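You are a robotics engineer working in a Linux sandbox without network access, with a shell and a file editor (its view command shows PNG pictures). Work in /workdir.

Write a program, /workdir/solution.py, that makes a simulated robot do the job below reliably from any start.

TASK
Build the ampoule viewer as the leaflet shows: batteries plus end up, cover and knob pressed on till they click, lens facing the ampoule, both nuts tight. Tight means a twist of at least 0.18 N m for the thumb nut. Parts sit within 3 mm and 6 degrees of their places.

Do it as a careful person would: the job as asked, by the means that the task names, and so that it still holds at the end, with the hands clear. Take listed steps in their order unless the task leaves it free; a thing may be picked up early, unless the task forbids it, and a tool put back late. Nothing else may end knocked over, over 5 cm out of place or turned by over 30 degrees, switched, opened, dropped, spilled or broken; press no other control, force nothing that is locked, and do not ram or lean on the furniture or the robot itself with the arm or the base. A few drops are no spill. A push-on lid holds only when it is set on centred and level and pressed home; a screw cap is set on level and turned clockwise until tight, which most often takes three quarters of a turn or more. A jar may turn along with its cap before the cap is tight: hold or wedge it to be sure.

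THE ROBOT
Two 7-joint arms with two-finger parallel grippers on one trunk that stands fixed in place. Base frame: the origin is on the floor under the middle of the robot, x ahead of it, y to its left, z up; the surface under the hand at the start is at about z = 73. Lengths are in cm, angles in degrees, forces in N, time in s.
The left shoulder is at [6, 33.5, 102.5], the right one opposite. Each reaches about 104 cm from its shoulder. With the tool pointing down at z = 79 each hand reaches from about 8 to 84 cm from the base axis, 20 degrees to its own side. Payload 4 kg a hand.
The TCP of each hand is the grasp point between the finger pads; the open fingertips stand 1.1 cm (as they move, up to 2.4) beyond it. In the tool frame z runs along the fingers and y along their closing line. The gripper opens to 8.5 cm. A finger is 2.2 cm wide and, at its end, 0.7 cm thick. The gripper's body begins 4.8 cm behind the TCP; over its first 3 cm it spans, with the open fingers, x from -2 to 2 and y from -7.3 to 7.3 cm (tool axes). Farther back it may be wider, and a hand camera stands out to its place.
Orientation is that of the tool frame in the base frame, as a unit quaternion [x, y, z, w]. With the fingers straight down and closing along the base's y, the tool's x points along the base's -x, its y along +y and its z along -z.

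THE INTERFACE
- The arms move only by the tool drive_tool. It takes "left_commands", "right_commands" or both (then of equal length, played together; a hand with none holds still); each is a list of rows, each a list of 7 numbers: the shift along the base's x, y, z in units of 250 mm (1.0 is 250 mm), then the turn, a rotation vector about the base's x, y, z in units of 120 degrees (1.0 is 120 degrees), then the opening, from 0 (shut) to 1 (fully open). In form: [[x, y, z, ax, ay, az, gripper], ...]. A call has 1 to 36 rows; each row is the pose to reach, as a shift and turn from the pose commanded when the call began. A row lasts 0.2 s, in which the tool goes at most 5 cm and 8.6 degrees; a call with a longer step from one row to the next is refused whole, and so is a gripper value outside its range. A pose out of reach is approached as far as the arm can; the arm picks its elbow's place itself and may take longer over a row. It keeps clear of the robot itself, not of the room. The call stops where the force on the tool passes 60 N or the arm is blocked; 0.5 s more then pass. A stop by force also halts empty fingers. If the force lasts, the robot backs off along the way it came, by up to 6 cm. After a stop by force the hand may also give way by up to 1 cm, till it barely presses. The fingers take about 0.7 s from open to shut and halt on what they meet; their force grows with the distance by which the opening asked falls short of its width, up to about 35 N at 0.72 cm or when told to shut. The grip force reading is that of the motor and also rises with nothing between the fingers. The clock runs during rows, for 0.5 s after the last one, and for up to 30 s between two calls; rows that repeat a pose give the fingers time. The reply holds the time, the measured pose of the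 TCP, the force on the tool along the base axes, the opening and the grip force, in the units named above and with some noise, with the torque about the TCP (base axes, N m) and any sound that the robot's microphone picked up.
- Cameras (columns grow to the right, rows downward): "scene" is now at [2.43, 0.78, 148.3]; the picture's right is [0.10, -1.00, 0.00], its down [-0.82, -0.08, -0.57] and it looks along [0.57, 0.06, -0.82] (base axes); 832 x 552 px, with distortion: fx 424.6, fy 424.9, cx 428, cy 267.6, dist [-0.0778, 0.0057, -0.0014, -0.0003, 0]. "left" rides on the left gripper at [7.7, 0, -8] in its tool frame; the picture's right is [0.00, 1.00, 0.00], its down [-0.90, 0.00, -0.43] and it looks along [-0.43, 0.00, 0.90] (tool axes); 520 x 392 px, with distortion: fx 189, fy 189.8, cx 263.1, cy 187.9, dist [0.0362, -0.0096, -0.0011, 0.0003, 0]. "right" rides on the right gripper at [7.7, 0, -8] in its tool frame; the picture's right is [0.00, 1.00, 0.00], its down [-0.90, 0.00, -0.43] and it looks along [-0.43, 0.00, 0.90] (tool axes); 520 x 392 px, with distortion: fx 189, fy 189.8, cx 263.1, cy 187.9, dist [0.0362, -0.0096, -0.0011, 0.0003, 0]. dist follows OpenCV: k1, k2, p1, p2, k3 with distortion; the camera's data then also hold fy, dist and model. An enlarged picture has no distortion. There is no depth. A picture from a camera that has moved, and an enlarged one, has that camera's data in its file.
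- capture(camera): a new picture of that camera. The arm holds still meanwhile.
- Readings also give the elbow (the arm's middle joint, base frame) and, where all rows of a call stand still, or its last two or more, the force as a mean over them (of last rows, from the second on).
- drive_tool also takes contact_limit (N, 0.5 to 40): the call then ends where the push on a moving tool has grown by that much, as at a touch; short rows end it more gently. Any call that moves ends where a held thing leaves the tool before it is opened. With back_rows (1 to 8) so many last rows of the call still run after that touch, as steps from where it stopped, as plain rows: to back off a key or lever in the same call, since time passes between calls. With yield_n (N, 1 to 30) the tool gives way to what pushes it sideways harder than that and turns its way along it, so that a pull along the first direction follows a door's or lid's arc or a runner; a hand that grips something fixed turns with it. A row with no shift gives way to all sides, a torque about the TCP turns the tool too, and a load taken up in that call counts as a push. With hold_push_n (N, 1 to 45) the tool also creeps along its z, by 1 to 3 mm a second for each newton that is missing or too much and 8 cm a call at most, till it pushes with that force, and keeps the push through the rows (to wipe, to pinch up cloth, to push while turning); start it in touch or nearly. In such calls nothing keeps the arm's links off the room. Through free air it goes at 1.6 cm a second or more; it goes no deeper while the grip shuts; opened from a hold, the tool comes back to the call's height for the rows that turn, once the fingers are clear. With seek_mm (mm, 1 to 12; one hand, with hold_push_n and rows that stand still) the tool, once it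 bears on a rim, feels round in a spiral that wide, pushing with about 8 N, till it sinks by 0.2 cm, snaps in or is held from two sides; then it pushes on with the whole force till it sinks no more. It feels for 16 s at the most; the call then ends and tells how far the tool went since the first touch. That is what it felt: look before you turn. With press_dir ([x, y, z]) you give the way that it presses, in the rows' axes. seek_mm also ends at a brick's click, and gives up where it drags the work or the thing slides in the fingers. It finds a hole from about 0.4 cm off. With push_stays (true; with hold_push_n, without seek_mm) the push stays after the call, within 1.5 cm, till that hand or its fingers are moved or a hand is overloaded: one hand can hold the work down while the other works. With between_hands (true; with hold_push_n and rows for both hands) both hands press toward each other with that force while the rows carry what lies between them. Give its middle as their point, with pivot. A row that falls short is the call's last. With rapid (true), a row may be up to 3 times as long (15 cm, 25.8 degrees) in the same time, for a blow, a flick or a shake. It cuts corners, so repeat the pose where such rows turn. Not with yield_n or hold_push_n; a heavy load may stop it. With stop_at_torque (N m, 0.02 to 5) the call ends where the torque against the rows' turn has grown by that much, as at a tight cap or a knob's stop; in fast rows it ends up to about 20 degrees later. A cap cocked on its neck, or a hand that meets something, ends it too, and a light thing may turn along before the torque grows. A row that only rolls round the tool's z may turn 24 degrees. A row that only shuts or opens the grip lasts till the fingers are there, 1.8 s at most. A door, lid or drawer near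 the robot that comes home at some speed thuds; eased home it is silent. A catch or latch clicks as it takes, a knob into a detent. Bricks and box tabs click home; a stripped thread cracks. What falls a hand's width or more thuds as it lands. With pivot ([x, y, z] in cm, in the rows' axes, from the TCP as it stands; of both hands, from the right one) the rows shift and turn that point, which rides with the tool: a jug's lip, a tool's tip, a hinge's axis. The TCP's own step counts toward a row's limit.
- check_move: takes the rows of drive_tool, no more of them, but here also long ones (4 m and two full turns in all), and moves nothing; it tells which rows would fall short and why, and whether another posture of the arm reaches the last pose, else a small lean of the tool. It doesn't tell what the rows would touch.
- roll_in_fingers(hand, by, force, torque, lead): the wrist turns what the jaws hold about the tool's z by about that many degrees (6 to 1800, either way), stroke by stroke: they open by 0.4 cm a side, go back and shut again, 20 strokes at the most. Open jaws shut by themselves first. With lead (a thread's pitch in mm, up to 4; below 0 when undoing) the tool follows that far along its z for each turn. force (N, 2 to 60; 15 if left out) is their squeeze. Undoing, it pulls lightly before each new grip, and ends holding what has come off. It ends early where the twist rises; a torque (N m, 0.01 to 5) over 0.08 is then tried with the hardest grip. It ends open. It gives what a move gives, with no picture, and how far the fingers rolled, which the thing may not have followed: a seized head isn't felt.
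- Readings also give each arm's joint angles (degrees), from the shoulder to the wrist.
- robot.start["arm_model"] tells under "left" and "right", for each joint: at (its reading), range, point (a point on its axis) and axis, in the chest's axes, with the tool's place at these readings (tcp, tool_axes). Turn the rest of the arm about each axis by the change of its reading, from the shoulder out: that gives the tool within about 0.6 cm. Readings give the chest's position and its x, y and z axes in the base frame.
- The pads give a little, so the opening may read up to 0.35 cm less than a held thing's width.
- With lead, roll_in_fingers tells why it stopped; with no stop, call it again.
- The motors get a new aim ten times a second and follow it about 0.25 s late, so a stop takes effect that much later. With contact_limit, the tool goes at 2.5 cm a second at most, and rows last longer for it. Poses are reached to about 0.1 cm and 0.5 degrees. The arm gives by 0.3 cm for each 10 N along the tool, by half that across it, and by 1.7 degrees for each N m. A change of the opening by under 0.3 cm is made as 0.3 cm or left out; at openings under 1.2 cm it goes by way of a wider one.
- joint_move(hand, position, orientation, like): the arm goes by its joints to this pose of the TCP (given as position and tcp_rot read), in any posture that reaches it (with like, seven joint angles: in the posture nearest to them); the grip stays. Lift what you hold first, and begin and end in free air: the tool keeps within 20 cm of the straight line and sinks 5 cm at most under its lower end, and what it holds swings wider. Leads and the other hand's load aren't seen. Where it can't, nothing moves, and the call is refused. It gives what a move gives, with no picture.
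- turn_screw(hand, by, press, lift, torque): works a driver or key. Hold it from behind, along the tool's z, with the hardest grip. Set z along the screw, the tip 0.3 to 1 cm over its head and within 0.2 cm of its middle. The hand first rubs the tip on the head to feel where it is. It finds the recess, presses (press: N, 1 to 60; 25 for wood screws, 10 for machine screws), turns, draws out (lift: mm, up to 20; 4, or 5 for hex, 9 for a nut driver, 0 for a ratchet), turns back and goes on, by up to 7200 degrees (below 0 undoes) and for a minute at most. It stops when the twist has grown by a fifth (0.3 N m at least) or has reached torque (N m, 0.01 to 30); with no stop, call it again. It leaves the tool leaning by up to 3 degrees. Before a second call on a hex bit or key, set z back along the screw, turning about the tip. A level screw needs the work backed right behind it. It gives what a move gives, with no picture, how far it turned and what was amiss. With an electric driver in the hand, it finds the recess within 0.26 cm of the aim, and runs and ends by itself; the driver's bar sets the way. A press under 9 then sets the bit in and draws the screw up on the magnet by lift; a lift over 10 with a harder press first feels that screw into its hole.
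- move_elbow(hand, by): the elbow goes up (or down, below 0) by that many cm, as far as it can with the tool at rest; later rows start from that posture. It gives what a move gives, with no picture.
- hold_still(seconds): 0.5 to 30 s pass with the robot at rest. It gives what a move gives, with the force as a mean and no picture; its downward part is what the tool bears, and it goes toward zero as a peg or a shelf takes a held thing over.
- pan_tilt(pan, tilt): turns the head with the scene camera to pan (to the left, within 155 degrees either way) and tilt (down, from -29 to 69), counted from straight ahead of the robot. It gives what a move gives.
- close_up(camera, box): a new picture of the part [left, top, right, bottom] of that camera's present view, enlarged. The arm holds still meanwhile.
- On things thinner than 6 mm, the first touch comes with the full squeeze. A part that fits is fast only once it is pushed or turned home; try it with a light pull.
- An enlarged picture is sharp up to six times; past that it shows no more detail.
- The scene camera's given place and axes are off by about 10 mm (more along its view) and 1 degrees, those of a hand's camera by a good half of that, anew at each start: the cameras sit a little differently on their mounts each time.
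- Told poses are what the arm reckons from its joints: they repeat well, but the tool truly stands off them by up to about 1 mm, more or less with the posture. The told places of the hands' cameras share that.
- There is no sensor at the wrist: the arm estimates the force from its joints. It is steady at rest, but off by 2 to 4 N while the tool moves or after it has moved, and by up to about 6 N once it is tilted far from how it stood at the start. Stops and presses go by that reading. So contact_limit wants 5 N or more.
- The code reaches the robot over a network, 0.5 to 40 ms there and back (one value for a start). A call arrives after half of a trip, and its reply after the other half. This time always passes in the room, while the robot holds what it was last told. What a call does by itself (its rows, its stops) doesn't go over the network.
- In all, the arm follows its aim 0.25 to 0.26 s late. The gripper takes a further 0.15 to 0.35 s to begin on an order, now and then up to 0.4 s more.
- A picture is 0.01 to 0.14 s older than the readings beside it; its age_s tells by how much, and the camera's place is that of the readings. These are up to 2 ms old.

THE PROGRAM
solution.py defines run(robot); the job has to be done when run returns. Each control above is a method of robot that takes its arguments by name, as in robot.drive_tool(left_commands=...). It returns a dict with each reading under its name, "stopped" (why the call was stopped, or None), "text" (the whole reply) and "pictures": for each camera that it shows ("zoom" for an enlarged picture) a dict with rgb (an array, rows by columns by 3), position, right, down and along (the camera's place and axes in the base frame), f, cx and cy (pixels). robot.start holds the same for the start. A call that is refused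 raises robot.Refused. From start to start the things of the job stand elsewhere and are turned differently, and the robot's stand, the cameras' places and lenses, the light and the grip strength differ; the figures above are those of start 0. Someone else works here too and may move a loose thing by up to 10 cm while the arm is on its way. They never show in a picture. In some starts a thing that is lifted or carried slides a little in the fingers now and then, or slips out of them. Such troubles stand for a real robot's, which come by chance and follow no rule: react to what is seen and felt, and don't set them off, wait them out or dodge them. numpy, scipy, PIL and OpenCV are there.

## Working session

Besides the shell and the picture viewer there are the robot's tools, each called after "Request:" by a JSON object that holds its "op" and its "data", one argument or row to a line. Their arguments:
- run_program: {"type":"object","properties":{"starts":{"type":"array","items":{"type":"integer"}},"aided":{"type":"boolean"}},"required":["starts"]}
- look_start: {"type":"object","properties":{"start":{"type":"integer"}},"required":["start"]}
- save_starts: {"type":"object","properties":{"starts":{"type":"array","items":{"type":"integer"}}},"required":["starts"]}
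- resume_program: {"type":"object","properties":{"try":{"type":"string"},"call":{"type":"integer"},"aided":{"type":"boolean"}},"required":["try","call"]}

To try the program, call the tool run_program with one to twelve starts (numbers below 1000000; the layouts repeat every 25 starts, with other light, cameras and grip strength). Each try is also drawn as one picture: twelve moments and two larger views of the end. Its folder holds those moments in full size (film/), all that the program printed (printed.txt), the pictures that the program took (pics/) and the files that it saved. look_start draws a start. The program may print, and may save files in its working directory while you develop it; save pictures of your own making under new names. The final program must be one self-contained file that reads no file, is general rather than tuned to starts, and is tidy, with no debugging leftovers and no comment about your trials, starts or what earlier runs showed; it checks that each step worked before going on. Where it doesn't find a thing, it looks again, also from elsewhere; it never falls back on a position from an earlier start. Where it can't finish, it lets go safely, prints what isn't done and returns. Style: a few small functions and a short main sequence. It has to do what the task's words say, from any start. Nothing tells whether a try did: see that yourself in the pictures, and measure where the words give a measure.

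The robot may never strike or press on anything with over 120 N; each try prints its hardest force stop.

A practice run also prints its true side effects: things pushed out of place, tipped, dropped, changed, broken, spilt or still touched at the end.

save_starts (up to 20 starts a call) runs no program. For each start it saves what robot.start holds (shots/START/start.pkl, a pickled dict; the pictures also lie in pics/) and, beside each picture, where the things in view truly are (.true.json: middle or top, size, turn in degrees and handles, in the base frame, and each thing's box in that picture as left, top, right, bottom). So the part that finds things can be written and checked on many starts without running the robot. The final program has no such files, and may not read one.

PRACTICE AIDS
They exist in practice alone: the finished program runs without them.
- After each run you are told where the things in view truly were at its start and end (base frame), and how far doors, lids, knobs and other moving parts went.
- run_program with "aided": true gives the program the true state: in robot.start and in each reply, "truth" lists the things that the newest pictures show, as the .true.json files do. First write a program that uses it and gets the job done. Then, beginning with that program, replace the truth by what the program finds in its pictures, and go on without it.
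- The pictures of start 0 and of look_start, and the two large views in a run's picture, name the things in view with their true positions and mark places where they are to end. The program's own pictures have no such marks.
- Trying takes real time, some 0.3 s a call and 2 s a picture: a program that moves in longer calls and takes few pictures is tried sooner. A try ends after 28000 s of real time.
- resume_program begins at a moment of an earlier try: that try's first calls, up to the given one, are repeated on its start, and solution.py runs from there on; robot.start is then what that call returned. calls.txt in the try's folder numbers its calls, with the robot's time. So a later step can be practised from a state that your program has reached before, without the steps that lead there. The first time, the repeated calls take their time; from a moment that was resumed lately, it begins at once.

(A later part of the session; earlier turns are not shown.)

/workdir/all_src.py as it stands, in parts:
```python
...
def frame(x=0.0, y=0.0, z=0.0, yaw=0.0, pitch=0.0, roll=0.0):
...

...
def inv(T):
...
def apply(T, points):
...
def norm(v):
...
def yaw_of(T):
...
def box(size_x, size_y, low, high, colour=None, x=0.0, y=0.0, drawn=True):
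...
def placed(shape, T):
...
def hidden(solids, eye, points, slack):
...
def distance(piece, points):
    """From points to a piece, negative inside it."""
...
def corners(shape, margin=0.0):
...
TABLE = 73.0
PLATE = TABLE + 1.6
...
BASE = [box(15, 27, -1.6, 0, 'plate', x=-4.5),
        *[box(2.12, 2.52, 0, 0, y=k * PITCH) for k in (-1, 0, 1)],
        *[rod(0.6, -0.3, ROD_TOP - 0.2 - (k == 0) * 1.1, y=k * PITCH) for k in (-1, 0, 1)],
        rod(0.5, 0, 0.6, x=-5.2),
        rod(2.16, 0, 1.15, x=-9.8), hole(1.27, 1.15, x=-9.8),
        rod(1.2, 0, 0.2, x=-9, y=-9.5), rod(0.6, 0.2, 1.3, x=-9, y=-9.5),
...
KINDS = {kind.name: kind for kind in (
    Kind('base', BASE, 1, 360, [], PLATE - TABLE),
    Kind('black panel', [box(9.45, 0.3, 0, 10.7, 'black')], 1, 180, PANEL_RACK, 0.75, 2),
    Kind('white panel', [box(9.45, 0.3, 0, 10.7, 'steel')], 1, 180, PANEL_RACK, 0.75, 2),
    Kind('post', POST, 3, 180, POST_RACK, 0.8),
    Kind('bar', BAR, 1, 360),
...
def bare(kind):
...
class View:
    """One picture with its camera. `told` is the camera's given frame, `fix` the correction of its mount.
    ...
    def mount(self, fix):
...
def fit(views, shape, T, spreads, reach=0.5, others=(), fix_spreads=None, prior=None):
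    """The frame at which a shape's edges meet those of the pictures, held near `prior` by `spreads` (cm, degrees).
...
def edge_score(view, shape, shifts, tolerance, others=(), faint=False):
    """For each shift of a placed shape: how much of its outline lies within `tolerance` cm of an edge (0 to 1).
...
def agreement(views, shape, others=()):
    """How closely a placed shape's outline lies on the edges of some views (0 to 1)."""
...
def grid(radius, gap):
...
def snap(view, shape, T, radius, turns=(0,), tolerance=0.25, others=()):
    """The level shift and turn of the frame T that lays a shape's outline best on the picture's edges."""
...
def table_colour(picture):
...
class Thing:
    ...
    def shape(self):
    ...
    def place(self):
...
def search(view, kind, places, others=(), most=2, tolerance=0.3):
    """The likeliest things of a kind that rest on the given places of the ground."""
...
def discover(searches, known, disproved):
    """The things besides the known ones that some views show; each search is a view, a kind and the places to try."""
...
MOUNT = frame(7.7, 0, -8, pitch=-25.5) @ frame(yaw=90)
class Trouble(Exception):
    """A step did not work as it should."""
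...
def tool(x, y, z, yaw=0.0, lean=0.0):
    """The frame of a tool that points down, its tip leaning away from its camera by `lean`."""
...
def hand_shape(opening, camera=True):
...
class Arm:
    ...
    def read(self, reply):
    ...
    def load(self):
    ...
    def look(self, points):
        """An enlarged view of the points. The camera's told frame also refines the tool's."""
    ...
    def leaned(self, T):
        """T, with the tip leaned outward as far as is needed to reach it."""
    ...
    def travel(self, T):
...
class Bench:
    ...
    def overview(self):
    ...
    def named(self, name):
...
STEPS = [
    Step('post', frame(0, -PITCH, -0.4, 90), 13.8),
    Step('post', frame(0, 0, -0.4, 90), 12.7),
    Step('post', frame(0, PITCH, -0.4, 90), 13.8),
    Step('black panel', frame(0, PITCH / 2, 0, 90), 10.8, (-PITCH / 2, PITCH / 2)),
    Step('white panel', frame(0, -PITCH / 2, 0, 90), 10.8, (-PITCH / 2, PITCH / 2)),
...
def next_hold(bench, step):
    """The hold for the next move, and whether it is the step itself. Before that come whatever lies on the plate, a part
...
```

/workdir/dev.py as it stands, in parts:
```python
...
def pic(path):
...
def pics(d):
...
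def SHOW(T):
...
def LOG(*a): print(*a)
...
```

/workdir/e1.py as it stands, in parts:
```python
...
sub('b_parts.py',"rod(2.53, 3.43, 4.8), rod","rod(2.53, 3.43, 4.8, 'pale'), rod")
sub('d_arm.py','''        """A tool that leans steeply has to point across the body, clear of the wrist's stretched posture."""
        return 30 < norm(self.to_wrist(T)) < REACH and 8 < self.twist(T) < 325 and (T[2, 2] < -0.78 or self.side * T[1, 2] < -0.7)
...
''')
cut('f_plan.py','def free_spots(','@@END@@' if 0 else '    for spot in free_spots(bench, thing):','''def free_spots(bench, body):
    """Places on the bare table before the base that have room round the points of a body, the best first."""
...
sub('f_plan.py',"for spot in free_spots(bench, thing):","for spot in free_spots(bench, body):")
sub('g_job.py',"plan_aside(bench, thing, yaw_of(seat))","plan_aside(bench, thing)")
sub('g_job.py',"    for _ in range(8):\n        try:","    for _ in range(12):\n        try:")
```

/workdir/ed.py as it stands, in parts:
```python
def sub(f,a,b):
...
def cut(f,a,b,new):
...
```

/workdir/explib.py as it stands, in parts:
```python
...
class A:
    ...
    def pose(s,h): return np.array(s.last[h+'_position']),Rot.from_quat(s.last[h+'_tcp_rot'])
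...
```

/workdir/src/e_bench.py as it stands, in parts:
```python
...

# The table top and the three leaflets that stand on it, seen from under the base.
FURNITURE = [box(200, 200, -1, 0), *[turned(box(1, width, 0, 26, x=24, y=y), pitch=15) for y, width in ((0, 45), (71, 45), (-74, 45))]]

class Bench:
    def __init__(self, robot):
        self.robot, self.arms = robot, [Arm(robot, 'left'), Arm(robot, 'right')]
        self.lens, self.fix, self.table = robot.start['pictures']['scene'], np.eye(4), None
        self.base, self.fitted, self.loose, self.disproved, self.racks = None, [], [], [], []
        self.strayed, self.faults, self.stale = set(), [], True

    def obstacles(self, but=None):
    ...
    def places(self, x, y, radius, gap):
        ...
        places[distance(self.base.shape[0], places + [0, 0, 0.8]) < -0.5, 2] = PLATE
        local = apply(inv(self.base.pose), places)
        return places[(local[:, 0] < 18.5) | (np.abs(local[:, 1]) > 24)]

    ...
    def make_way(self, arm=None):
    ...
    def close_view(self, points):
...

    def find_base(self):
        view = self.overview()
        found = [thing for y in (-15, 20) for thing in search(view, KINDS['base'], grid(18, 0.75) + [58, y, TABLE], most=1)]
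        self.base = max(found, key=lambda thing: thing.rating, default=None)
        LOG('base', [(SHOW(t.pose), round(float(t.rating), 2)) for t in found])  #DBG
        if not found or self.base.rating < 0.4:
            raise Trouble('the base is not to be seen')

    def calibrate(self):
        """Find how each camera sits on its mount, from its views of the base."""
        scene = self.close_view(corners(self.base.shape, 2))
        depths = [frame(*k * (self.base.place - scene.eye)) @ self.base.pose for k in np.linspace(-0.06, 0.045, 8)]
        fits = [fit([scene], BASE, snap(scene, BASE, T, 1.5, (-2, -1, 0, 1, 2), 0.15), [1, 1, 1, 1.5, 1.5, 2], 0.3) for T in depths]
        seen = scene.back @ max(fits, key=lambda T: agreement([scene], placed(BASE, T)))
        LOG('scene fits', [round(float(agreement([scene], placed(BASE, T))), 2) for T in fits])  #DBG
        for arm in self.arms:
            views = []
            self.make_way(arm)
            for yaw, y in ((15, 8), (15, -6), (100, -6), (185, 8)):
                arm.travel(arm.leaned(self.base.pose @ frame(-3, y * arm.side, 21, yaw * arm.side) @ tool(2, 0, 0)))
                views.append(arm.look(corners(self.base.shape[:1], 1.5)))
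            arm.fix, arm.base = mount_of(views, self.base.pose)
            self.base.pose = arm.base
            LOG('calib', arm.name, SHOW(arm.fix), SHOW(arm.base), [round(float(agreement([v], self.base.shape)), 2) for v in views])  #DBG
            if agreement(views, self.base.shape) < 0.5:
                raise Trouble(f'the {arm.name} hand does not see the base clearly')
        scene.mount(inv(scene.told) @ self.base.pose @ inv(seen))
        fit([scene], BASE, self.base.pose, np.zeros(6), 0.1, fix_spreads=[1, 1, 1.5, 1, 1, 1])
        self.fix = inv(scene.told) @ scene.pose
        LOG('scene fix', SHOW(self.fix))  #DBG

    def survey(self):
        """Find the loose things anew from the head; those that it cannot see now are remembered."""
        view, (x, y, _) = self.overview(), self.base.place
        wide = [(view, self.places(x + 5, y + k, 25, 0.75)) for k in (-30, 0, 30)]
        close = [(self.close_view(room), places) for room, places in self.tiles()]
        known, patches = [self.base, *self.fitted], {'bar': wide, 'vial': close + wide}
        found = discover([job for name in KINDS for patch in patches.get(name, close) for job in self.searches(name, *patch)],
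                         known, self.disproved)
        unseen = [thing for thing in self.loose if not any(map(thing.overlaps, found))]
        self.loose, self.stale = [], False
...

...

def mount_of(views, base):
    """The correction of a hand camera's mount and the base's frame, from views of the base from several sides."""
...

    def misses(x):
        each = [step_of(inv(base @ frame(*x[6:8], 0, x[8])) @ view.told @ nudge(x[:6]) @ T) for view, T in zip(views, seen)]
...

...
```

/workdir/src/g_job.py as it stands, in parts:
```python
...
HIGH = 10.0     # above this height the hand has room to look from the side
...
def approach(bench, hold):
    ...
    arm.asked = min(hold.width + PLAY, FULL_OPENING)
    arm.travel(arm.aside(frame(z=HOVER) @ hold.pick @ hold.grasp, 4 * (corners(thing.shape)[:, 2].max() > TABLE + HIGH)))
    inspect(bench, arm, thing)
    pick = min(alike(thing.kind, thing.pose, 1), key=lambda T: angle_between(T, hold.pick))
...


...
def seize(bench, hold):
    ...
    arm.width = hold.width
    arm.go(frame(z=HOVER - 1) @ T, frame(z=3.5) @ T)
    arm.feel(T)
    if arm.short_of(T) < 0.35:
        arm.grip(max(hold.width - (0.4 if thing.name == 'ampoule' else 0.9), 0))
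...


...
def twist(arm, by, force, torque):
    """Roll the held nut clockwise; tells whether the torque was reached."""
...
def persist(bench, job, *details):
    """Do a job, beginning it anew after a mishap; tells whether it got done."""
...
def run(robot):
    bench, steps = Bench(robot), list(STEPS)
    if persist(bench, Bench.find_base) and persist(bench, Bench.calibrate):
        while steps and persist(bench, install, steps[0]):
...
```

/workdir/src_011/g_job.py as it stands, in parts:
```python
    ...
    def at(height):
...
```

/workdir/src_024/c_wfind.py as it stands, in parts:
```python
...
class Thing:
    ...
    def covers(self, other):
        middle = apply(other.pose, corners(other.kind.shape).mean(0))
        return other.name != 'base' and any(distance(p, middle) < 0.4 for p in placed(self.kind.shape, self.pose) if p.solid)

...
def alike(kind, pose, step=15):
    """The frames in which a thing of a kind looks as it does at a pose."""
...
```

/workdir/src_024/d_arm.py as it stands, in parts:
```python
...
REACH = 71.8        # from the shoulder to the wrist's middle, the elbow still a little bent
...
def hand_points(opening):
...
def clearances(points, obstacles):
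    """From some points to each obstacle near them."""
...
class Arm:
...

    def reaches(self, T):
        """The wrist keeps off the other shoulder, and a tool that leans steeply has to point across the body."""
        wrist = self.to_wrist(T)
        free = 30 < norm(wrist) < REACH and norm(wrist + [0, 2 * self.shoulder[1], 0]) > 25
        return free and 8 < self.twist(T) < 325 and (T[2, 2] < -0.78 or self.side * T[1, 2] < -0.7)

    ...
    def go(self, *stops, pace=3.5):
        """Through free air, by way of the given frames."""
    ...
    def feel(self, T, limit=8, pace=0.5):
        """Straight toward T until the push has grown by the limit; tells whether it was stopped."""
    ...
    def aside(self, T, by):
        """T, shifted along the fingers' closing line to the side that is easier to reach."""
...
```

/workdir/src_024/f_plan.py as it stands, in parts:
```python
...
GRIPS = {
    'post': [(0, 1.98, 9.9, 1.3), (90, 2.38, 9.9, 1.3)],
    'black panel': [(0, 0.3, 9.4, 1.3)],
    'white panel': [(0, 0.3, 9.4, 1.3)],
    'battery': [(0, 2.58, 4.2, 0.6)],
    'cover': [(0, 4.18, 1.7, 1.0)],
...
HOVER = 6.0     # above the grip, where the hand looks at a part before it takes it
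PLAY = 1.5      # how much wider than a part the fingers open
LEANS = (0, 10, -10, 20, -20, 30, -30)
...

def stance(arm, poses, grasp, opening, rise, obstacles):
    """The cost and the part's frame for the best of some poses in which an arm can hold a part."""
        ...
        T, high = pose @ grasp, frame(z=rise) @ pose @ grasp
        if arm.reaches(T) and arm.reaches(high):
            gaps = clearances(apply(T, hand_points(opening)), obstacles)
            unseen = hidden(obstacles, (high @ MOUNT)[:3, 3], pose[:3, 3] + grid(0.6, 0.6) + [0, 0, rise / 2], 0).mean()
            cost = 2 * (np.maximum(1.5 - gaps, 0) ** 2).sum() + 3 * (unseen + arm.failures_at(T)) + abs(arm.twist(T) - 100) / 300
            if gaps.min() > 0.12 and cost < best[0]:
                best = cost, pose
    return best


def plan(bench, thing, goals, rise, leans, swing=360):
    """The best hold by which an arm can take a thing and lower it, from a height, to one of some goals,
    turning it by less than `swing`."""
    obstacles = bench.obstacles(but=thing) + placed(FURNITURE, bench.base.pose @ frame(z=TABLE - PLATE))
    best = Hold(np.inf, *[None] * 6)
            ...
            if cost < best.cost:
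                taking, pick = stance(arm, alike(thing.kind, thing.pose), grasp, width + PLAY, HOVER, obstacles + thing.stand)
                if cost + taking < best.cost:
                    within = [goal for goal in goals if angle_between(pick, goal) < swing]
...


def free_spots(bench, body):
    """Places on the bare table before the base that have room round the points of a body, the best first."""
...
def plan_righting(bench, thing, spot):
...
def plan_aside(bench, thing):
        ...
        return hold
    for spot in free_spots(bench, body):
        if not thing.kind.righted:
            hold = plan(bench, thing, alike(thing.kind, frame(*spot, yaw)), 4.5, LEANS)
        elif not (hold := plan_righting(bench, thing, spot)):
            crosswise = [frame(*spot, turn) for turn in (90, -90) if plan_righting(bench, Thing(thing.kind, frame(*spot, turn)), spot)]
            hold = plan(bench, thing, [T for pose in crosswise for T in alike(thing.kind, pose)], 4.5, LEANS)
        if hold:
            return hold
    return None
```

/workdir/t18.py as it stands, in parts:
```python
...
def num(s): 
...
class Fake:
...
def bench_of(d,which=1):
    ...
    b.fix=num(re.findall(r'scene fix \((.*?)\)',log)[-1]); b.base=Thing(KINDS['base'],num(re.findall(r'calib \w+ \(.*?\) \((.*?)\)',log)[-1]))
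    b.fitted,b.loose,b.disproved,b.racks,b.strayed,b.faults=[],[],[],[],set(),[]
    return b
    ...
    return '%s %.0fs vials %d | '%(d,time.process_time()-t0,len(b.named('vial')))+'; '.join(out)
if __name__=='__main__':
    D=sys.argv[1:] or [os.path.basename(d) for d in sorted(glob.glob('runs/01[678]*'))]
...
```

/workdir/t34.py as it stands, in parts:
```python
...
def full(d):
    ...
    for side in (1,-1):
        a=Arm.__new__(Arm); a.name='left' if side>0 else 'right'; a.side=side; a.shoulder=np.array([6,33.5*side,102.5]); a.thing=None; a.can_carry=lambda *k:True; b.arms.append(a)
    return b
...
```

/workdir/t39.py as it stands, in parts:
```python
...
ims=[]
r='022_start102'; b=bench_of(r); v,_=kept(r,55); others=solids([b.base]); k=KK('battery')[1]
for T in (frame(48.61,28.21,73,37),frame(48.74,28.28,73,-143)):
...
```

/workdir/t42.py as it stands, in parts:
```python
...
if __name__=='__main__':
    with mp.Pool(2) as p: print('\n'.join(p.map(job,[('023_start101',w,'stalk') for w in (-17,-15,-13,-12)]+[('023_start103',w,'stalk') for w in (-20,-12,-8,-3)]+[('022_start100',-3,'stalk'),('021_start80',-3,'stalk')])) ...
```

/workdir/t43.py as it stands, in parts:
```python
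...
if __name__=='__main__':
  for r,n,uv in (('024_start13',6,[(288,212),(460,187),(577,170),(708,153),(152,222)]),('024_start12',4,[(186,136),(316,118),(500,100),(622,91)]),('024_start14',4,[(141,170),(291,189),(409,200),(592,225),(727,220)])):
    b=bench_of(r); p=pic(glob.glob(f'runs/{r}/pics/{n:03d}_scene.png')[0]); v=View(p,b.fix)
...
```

View /workdir/m1.png

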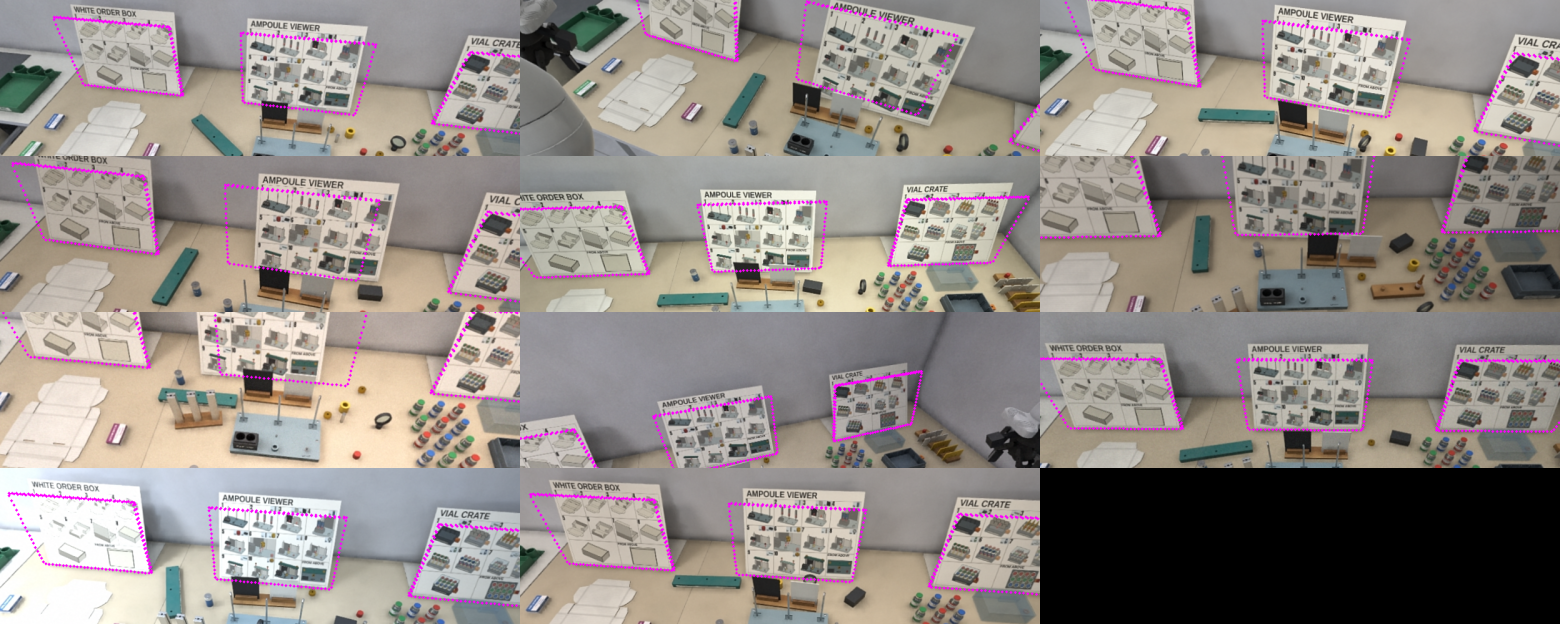

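```bash
cd /workdir; export OMP_NUM_THREADS=1; cat > t44.py <<'E'
from t18 import *
ims=[]
def card(w,h,p): return placed([box(0.3,w,0,h)],frame(pitch=p))
R=['024_start15','024_start17','020_start84','020_start86','020_start79','020_start82','023_start101','023_start103','023_start105','022_start100','022_start102','024_start13']
def job(r):
    b=bench_of(r); v=b.overview(); B=b.base.pose@frame(21.3,0,TABLE-PLATE)
    sh=np.array([[x,y,0] for x in np.arange(-4,4.1,.5) for y in np.arange(-12,12,.4)])
    best=max(((s.max(),w,h,p,sh[s.argmax()]) for w in (41,42,43) for h in (28,30,31,32,33,34) for p in (8,11,14,17) for s in [edge_score(v,placed(card(w,h,p),B),sh,.4)]),key=lambda o:o[0])
    return r,best,b.base.place.round(1)
if __name__=='__main__':
    with mp.Pool(2) as p:
        for x in p.map(job,R): print(x[0],np.round(x[1][:4],2),x[1][4].round(1),x[2])
E
python3 t44.py
```

```text
024_start15 [ 0.79 41.   30.   17.  ] [2.  0.8 0. ] [58.7  2.5 74.6]
024_start17 [ 0.73 41.   30.   14.  ] [-2.  -5.2  0. ] [58.8 12.7 74.6]
020_start84 [ 0.84 41.   31.   14.  ] [0.5 0.  0. ] [58.8 12.6 74.6]
020_start86 [ 0.77 41.   30.   17.  ] [ 1.  -7.2  0. ] [58.7  7.5 74.6]
020_start79 [ 0.75 41.   28.   17.  ] [3.5 0.8 0. ] [59.   2.5 74.6]
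020_start82 [ 0.6 41.  28.  17. ] [-1.  0.  0.] [63.8 -2.6 74.6]
023_start101 [ 0.49 43.   28.   17.  ] [2.5 8.8 0. ] [58.9  2.6 74.6]
023_start103 [ 0.78 41.   31.   14.  ] [0.5 0.4 0. ] [63.7 -2.6 74.6]
023_start105 [ 0.82 41.   31.   17.  ] [ 0.  -0.8  0. ] [58.9  2.4 74.6]
022_start100 [ 0.78 41.   30.   14.  ] [3. 0. 0.] [58.6  7.5 74.6]
022_start102 [ 0.77 41.   31.   17.  ] [ 0.5 -1.6  0. ] [58.9  7.5 74.6]
024_start13 [ 0.8 41.  30.  14. ] [2.5 0.4 0. ] [58.9 -7.5 74.6]
```

```bash
cd /workdir; ls shots | tr '\n' ' '; python3 - <<'E'
import json,glob
for s in (0,1,2,11):
    f=glob.glob(f'shots/{s}/pics/*scene.true.json')
    if f:
        d=json.load(open(f[0])); d=d if isinstance(d,list) else d.get('things',d)
        if s==0: print([t['name'] for t in d])
        print(s,[{k:v for k,v in t.items() if k in('name','centre','size','yaw')} for t in d if 'leaf' in t['name'] or 'base' in t['name']])
E
```

```text
0 1 10 11 2 3 4 5 6 7 8 9 ['grooved post', 'grooved post', 'grooved post', 'black panel', 'white panel', 'lamp bar', 'battery', 'battery', 'spinner cup', 'lens stalk', 'magnifying lens', 'test ampoule', 'thumb nut', 'thumb nut', 'battery cover', 'dimmer knob']
0 []
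1 []
2 []
11 []
```

```bash
cd /workdir; export OMP_NUM_THREADS=1; python3 - <<'E'
from ed import *
cut('e_bench.py',"# The table top and the three","class Bench",'''LEAFLET = placed([box(0.3, 41.5, 0, 30.5)], frame(pitch=15))


''')
sub('e_bench.py',"self.strayed, self.faults, self.stale = set(), [], True","self.leaflets, self.strayed, self.faults, self.stale = [], set(), [], True")
sub('e_bench.py',"""        local = apply(inv(self.base.pose), places)
        return places[(local[:, 0] < 18.5) | (np.abs(local[:, 1]) > 24)]""","""        return places[~hidden(self.leaflets, np.array([0, y, TABLE + 1]), places + [0, 0, 1], 1.5)]""")
cut('e_bench.py',"    def find_base","    def survey",'''    def find_base(self):
        """Find the base from the head; gives the close view of it and the base's frame in that camera's."""
        view = self.overview()
        found = [thing for y in (-15, 20) for thing in search(view, KINDS['base'], grid(18, 0.75) + [58, y, TABLE], most=1)]
        self.base = max(found, key=lambda thing: thing.rating, default=None)
        LOG('base', [(SHOW(t.pose), round(float(t.rating), 2)) for t in found])  #DBG
        if not found or self.base.rating < 0.4:
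            raise Trouble('the base is not to be seen')
        view = self.close_view(corners(self.base.shape, 2))
        return view, base_seen(view, self.base.pose, 5.2, 1.5, 0.15)

    def calibrate(self):
        """Find how each camera sits on its mount, from its views of the base; then the leaflets, and whatever
        stands on the base."""
        scene, seen = self.find_base()
        for arm in self.arms:
            views = []
            self.make_way(arm)
            for yaw, y in ((15, 8), (15, -6), (100, -6), (185, 8)):
                arm.travel(arm.leaned(self.base.pose @ frame(-3, y * arm.side, 21, yaw * arm.side) @ tool(2, 0, 0)))
                views.append(arm.look(corners(self.base.shape[:1], 1.5)))
            arm.fix, arm.base = mount_of(views, self.base.pose)
            self.base.pose = arm.base
            LOG('calib', arm.name, SHOW(arm.fix), SHOW(arm.base), [round(float(agreement([v], self.base.shape)), 2) for v in views])  #DBG
            if agreement(views, self.base.shape) < 0.5:
                raise Trouble(f'the {arm.name} hand does not see the base clearly')
        scene.mount(inv(scene.told) @ self.base.pose @ inv(seen))
        fit([scene], BASE, self.base.pose, np.zeros(6), 0.1, fix_spreads=[1, 1, 1.5, 1, 1, 1])
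        self.fix = inv(scene.told) @ scene.pose
        LOG('scene fix', SHOW(self.fix), agreement([scene], self.base.shape))  #DBG
        self.find_leaflets()
        self.check_plate(views)

    def find_leaflets(self):
        """They stand in a row behind the base; the middle one may be off to a side."""
        row = [self.base.pose @ frame(21, y, TABLE - PLATE) for y in (0, 70, -73)]
        row[0] = snap(View(self.lens, self.fix), LEAFLET, row[0], 9.6, tolerance=0.4)
        self.leaflets = [piece for T in row for piece in placed(LEAFLET, frame(x=-1) @ T)]
        LOG('leaflet', SHOW(inv(self.base.pose) @ row[0]))  #DBG

    def check_plate(self, views):
        """From the head, a part on the plate may not show against the battery box."""
        places = self.places(*self.base.shape[0].at[:2, 3], 14, 0.4)
        kinds = [kind for kind in KINDS.values() if kind.name in GRIPS and not kind.stand]
        found = discover([(view, kind, places[places[:, 2] > TABLE]) for view in views for kind in kinds], [self.base], [])
        LOG('plate', [(t.name, SHOW(t.pose), round(float(t.rating), 2)) for t in found])  #DBG
        self.loose = [thing for thing in found if thing.rating > 0.55]

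''')
cut('e_bench.py',"def mount_of","    def misses",'''def base_seen(view, base, depth, radius, tolerance):
    """The base's frame in a camera's, from a guess that may be off by a depth along the view and a radius across it."""
    along = (base[:3, 3] - view.eye) / norm(base[:3, 3] - view.eye)
    starts = [snap(view, BASE, frame(*k * along) @ base, radius, (-3, -1.5, 0, 1.5, 3), tolerance) for k in np.linspace(-depth, depth, 8)]
    fits = [fit([view], BASE, T, [1, 1, 1, 1.5, 1.5, 2], 2 * tolerance) for T in starts]
    LOG('fits', [round(float(agreement([view], placed(BASE, T))), 2) for T in fits])  #DBG
    return view.back @ max(fits, key=lambda T: agreement([view], placed(BASE, T)))


def mount_of(views, base):
    """The correction of a hand camera's mount and the base's frame, from views of the base from several sides."""
    base = frame(*base[:2, 3], PLATE, yaw_of(base))
    seen = [base_seen(view, base, 2.6, 4.5, 0.3) for view in views]

''')
sub('f_plan.py',"placed(FURNITURE, bench.base.pose @ frame(z=TABLE - PLATE))","bench.leaflets + [box(400, 400, TABLE - 1, TABLE)]")
sub('g_job.py',"persist(bench, Bench.find_base) and persist(bench, Bench.calibrate)","persist(bench, Bench.calibrate)")
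E
python3 build.py; sed -i 's/persist(bench, Bench.find_base) and //' x*.py
cat > t45.py <<'E'
"""calibration, offline"""
from t18 import *
import dev
def job(r):
    out=[]; dev.LOG=lambda *a:out.append(a); t0=time.process_time()
    log=open(glob.glob('runs/'+r)[0]+'/log.txt').read()
    L=pics(r); sc=[i for i,f in enumerate(L) if f.endswith('scene.png') and not f.endswith('000_scene.png')][0]
    b=Bench.__new__(Bench); b.robot=Fake(r,sc); b.arms=[]; b.fix=np.eye(4); b.leaflets=[]
    scene,seen=b.find_base(); s='%s scene %.2f'%(r,max(out[-1][1]))
    Z=[f for f in L[sc+2:] if f.endswith('zoom.png') and json.load(open(f[:-4]+'.json'))['position'][2]<130]
    if r=='024_start16': Z=Z[:4]+Z[8:]
    for k,name in enumerate(('left','right')):
        tab=table_colour(pic(glob.glob(f'runs/{r}/pics/000_{name}.png')[0])) if glob.glob(f'runs/{r}/pics/000_{name}.png') else b.table
        V=[View(pic(f),np.eye(4),tab,True) for f in Z[4*k:4*k+4]]
        for v in V: v.blockers=placed(hand_shape(8.5,False),v.told@inv(MOUNT))
        fix,B=mount_of(V,b.base.pose); b.base.pose=B
        old=num(re.findall(r'calib %s \((.*?)\)'%name,log)[-1])
        s+=' | %s dz %.1f d%.2f a%.2f n%s'%(name[0],fix[2,3],norm((fix-old)[:3,3]),agreement(V,b.base.shape),[sum(x>max(o[1])-.1 for x in o[1]) for o in out[-4:]])
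    scene.mount(inv(scene.told)@b.base.pose@inv(seen)); fit([scene],BASE,b.base.pose,np.zeros(6),0.1,fix_spreads=[1,1,1.5,1,1,1]); b.fix=inv(scene.told)@scene.pose
    s+=' | fix d%.1f'%norm((b.fix-num(re.findall(r'scene fix \((.*?)\)',log)[-1]))[:3,3])
    t1=time.process_time(); b.find_leaflets(); b.check_plate(V)
    return s+' leaf %s plate %s %.0f+%.0fs'%(out[-2][1][1:11],[(n,T[1:12],x) for n,T,x in out[-1][1]],t1-t0,time.process_time()-t1)
if __name__=='__main__':
    with mp.Pool(2) as p: print('\n'.join(p.map(job,sys.argv[1:])))
E
python3 t45.py 024_start16 024_start12 024_start13 024_start14 024_start17 020_start82 023_start101 020_start86
```

```text
024_start16 scene 0.84 | l dz -2.0 d0.02 a0.75 n[3, 3, 3, 3] | r dz 0.5 d0.00 a0.77 n[3, 3, 4, 3] | fix d5.7 leaf 19.00 -5.2 plate [('stalk', '48.99 11.79', 0.7), ('battery', '57.85 1.96 ', 0.32)] 21+7s
024_start12 scene 0.86 | l dz -0.8 d0.00 a0.76 n[5, 3, 3, 4] | r dz 0.2 d0.01 a0.76 n[4, 3, 5, 3] | fix d0.0 leaf 24.20 -2.0 plate [('lens', '53.63 1.78 ', 0.71), ('stalk', '49.38 -8.10', 0.72), ('knob', '56.36 -20.4', 0.48)] 21+7s
024_start13 scene 0.86 | l dz -0.1 d0.00 a0.73 n[4, 4, 4, 4] | r dz -1.1 d0.01 a0.76 n[3, 3, 5, 3] | fix d0.0 leaf 22.60 0.40 plate [('stalk', '49.14 -8.20', 0.72)] 20+8s
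024_start14 scene 0.85 | l dz 0.4 d0.00 a0.71 n[5, 3, 4, 3] | r dz 0.8 d0.01 a0.77 n[4, 4, 5, 4] | fix d0.0 leaf 22.60 -1.2 plate [('stalk', '54.17 7.05 ', 0.61)] 20+8s
024_start17 scene 0.86 | l dz -0.2 d0.00 a0.77 n[4, 3, 3, 4] | r dz 0.4 d0.01 a0.75 n[3, 4, 4, 2] | fix d0.0 leaf 17.80 -5.2 plate [('stalk', '49.18 12.02', 0.78), ('cover', '57.74 23.81', 0.37)] 19+8s
020_start82 scene 0.80 | l dz -0.5 d0.00 a0.74 n[5, 4, 3, 4] | r dz -1.5 d0.00 a0.75 n[3, 3, 5, 3] | fix d0.0 leaf 20.20 -0.0 plate [('stalk', '53.98 -3.19', 0.84), ('lens', '63.93 -12.3', 0.33)] 20+8s
023_start101 scene 0.84 | l dz -0.7 d0.00 a0.77 n[3, 4, 4, 3] | r dz -0.6 d0.01 a0.74 n[2, 4, 4, 3] | fix d0.0 leaf 11.78 9.58 plate [('stalk', '49.21 3.39 ', 0.61), ('battery', '57.98 -7.93', 0.33)] 21+8s
020_start86 scene 0.85 | l dz 0.3 d0.00 a0.68 n[3, 3, 3, 4] | r dz -1.4 d0.00 a0.70 n[5, 4, 4, 3] | fix d0.0 leaf 21.81 -7.6 plate [('stalk', '49.00 6.82 ', 0.66), ('cover', '55.83 18.72', 0.36)] 21+8s
```

```bash
cd /workdir; export OMP_NUM_THREADS=1; python3 - <<'E'
from ed import *
cut('e_bench.py','''        row = [self.base.pose @ frame(21''',"    def check_plate",'''        middle, left, right = (placed(LEAFLET, self.base.pose @ frame(21, y, TABLE - PLATE)) for y in (0, 70, -73))
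        shifts = grid(10, 0.4) * [0.3, 1, 0] + [1, 0, 0]
        shift = shifts[edge_score(View(self.lens, self.fix), middle, shifts, 0.4).argmax()]
        self.leaflets = placed(middle, frame(*shift)) + left + right
        LOG('leaflet', SHOW(frame(*shift + [21, 0, 0])))  #DBG

''')
sub('e_bench.py',"places + [0, 0, 1], 1.5)]","places + [0, 0, 1], 1)]")
sub('c_wfind.py',"""        middle = apply(other.pose, corners(other.kind.shape).mean(0))
        return other.name != 'base' and any(distance(p, middle) < 0.4 for p in placed(self.kind.shape, self.pose) if p.solid)""","""        core = apply(other.pose, [corners(other.kind.shape).mean(0), [0, 0, 0.6]])
        return other.name != 'base' and any(distance(p, core).min() < 0.4 for p in placed(self.kind.shape, self.pose) if p.solid)""")
# a little beyond the reach, for moving aside
sub('d_arm.py','''    def reaches(self, T):''','''    def reaches(self, T, stretch=0):''')
sub('d_arm.py',"30 < norm(wrist) < REACH and","30 < norm(wrist) < REACH + stretch and")
sub('f_plan.py',"def stance(arm, poses, grasp, opening, rise, obstacles):","def stance(arm, poses, grasp, opening, rise, obstacles, stretch=0):")
sub('f_plan.py',"""        if arm.reaches(T) and arm.reaches(high):
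            gaps = clearances(apply(T, hand_points(opening)), obstacles)""","""        if arm.reaches(T, stretch) and arm.reaches(high, stretch):
            gaps = clearances(apply(T, hand_points(opening)), obstacles)""")
sub('f_plan.py',"""+ abs(arm.twist(T) - 100) / 300
""","""+ abs(arm.twist(T) - 100) / 300
            cost += 5 * (not arm.reaches(high))
""")
sub('f_plan.py','''def plan(bench, thing, goals, rise, leans, swing=360):
    """The best hold by which an arm can take a thing and lower it, from a height, to one of some goals,
    turning it by less than `swing`."""''','''def plan(bench, thing, goals, rise, leans, swing=360, stretch=0):
    """The best hold by which an arm can take a thing and lower it, from a height, to one of some goals, turning it by
    less than `swing`. To take it the tool may stand a little askew and so reach farther, by `stretch`."""''')
sub('f_plan.py',"""                taking, pick = stance(arm, alike(thing.kind, thing.pose), grasp, width + PLAY, HOVER, obstacles + thing.stand)
""","""                picks = alike(thing.kind, thing.pose)
                taking, pick = stance(arm, picks, grasp, width + PLAY, HOVER, obstacles + thing.stand, stretch)
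""")
cut('f_plan.py',"    for spot in free_spots(bench, body):","    return None","""    for spot in free_spots(bench, body):
        goals = [frame(*spot, yaw)]
        if thing.kind.righted:
            if hold := plan_righting(bench, thing, spot):
                return hold
            goals = [frame(*spot, turn) for turn in (90, -90) if plan_righting(bench, Thing(thing.kind, frame(*spot, turn)), spot)]
        if hold := plan(bench, thing, [T for goal in goals for T in alike(thing.kind, goal)], 4.5, LEANS, stretch=4.5):
            return hold
""")
sub('g_job.py',"""    arm.travel(arm.aside(frame(z=HOVER) @ hold.pick @ hold.grasp, 4 * (corners(thing.shape)[:, 2].max() > TABLE + HIGH)))
""","""    tall = corners(thing.shape)[:, 2].max() > TABLE + HIGH
    arm.travel(arm.leaned(arm.aside(frame(z=HOVER) @ hold.pick @ hold.grasp, 4 * tall)))
""")
sub('g_job.py',"""    arm.go(frame(z=HOVER - 1) @ T, frame(z=3.5) @ T)
    arm.feel(T)
""","""    high = arm.leaned(frame(z=HOVER - 1) @ T)
    arm.go(high, frame(z=4.5 - HOVER) @ high)
    arm.feel(frame(z=1 - HOVER) @ high)
""")
E
python3 build.py; sed -i 's/b.fitted,b.loose,b.disproved,b.racks,b.strayed,b.faults=\[\],\[\],\[\],\[\],set(),\[\]/&; b.find_leaflets()/' t18.py; sed -i 's/a.thing=None;/a.thing=None; a.setbacks=[];/' t34.py
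python3 t45.py 024_start12 024_start13 023_start101 020_start82 | cut -d'|' -f4
```

```text
 fix d0.0 leaf 24.28 -2.0 plate [('lens', '53.63 1.78 ', 0.71), ('knob', '56.36 -20.4', 0.48), ('stalk', '58.68 -17.6', 0.33)] 21+9s
 fix d0.0 leaf 22.36 0.00 plate [('stalk', '58.79 -17.5', 0.41)] 22+9s
 fix d0.0 leaf 24.40 9.60 plate [('stalk', '60.16 14.34', 0.49), ('battery', '57.98 -7.93', 0.33)] 23+8s
 fix d0.0 leaf 20.32 0.00 plate [('lens', '63.93 -12.3', 0.33), ('stalk', '64.03 7.19 ', 0.32)] 23+8s
```

```bash
cd /workdir; export OMP_NUM_THREADS=1; cat > t46.py <<'E'
"""plan the whole job offline"""
from t34 import *
def play(b):
    out=[]
    for step in STEPS:
        for _ in range(6):
            if not b.named(step.name): out.append('MISSING '+step.name); break
            try: h,last=next_hold(b,step)
            except Trouble as e: out.append('FAIL '+step.name); break
            t=h.thing; b.racks+=t.stand
            if last:
                if h.cost>8: out.append('%s %.0f'%(t.name,h.cost))
                b.loose.remove(t); t.kind,t.pose=bare(t.kind),h.put; b.fitted.append(t); break
            out.append('aside %s(%.0f,%.0f) %.0f %s'%(t.name,*t.place[:2],h.cost,SHOW(h.pick@h.grasp)[18:])); t.kind,t.pose=bare(t.kind),h.put
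    return out
def job(a):
    r,extra=a; b=full(r)
    for n,T in extra: b.loose=[t for t in b.loose if t.name!=n]+[Thing(KINDS[n],T)]
    return r+' '+'; '.join(play(b))
if __name__=='__main__':
    with mp.Pool(2) as p: print('\n'.join(p.map(job,[('024_start12',[('lens',frame(53.3,2.2,74.6,-72)),('stalk',frame(77.1,-7.9,73))]),('024_start13',[]),('024_start16',[('bar',frame(78.5,45.8,73,107))]),('024_start14',[]),('024_start17',[('bar',frame(80,50,73,80))])])))
E
python3 t46.py
```

```text
024_start12 aside lens(53,2) 4 | -72.0 -30.0 -180.0); MISSING ampoule
024_start13 aside nut(75,-11) 6 1 | 165.0 10.0 -180.0)
024_start16 MISSING ampoule; aside bar(78,46) 9  | 107.0 0.0 -180.0); aside nut(69,-20) 4 5 | 90.0 0.0 -180.0)
024_start14 MISSING battery; MISSING ampoule; aside nut(60,-9) 7  | -75.0 20.0 180.0); aside nut(80,-18) 6 1 | 30.0 -10.0 -180.0)
024_start17 MISSING ampoule; nut 9
```

```bash
cd /workdir; export OMP_NUM_THREADS=1; python3 - <<'E'
from ed import *
sub('c_wfind.py',"""        core = apply(other.pose, [corners(other.kind.shape).mean(0), [0, 0, 0.6]])
""","""        middle = corners(other.kind.shape).mean(0)
        core = apply(other.pose, [middle, middle if other.kind.stand else [0, 0, 0.6]])
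""")
E
python3 build.py; rm /tmp/loose_024*; python3 t46.py; python3 t18.py 020_start84 020_start86 020_start79 020_start82 024_start12 024_start13 024_start14 024_start15 024_start17 2>&1 | tail -12 | cut -c1-250; grep -n "def truth" -A12 dev.py | cut -c1-200
```

```text
024_start12 aside lens(53,2) 4 | -72.0 -30.0 -180.0)
024_start13 aside nut(75,-11) 6 1 | 165.0 10.0 -180.0)
024_start16 aside bar(78,46) 9  | 107.0 0.0 -180.0); aside nut(69,-20) 4 5 | 90.0 0.0 -180.0)
024_start14 MISSING battery; aside nut(60,-9) 7  | -75.0 20.0 180.0); aside nut(80,-18) 6 1 | 30.0 -10.0 -180.0)
024_start17 nut 9
020_start84 31s vials 8 | battery r76; battery r74; ampoule r67; post r54; FALSE(80,12) stalk r42; miss stalk(46,-0)
020_start86 30s vials 8 | battery r82; battery r73; ampoule r69; FALSE(79,-10) stalk r39; lens r37; miss stalk(75,16)
020_start79 29s vials 8 | battery r81; battery r74; ampoule r67
020_start82 32s vials 8 | battery r77; ampoule r71; battery r66
024_start12 31s vials 8 | FALSE(67,-42) cover r99; FALSE(56,-22) knob r98; FALSE(41,-6) nut r93; FALSE(54,-40) cup r91; FALSE(71,-31) nut r88; FALSE(69,-0) black panel r87; FALSE(53,16) battery r77; FALSE(68,28) bar r77; FALSE(76,9) battery r77; FALS
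024_start13 32s vials 8 | FALSE(30,-37) knob r95; FALSE(70,-4) black panel r94; FALSE(78,-43) cover r92; FALSE(41,-20) cup r90; FALSE(44,-43) lens r85; FALSE(52,-46) nut r82; FALSE(69,18) bar r81; FALSE(50,24) post r78; FALSE(58,25) battery r78; FALS
024_start14 30s vials 8 | FALSE(75,45) bar r98; FALSE(63,-18) knob r97; FALSE(71,-17) cover r97; FALSE(72,20) black panel r95; FALSE(60,-9) nut r90; FALSE(47,3) cup r90; FALSE(80,-18) nut r86; FALSE(61,-21) lens r86; FALSE(60,44) battery r73; FALSE(7
024_start15 30s vials 8 | FALSE(61,-22) knob r97; FALSE(36,-5) cover r97; FALSE(59,31) bar r96; FALSE(70,11) black panel r93; FALSE(68,-18) cup r91; FALSE(65,-33) lens r86; FALSE(70,-11) nut r83; FALSE(61,-28) nut r81; FALSE(65,-13) stalk r74; FALSE(
024_start17 31s vials 8 | FALSE(37,-6) cover r99; FALSE(68,-21) knob r98; FALSE(66,26) black panel r97; FALSE(63,-21) cup r91; FALSE(28,-8) stalk r88; FALSE(63,-7) lens r87; FALSE(67,13) white panel r83; FALSE(62,48) bar r83; FALSE(70,-5) nut r82; FA
74:def truth(s):
75-    out=[]
76-    for f in sorted(glob.glob(f'/workdir/shots/{s}/pics/*.true.json')):
77-        for t in json.load(open(f))['things']:
78-            T=frame(*t['centre'][:2],t['foot_top_z'][0],t['yaw']);n=NAMES[t['name']]
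79-            if n in KINDS and not any(n==m and norm((T-U)[:3,3])<.3 for m,U in out): out.append((n,T))
80-    return out
81-def pics(d):
82-    d=glob.glob('/workdir/runs/'+d)[0]
83-    return [f for f in sorted(glob.glob(d+'/pics/*.png'),key=lambda f:int(f.split('/')[-1].split('_')[0])) if '/000_' not in f]
84-def data(s):
85-    L=pics(f'00[78]_start{s}'); return [pic(f) for f in L]
86-def startpic(s,cam): return pic(glob.glob(f'/workdir/runs/00[78]_start{s}/pics/000_{cam}.png')[0])
```

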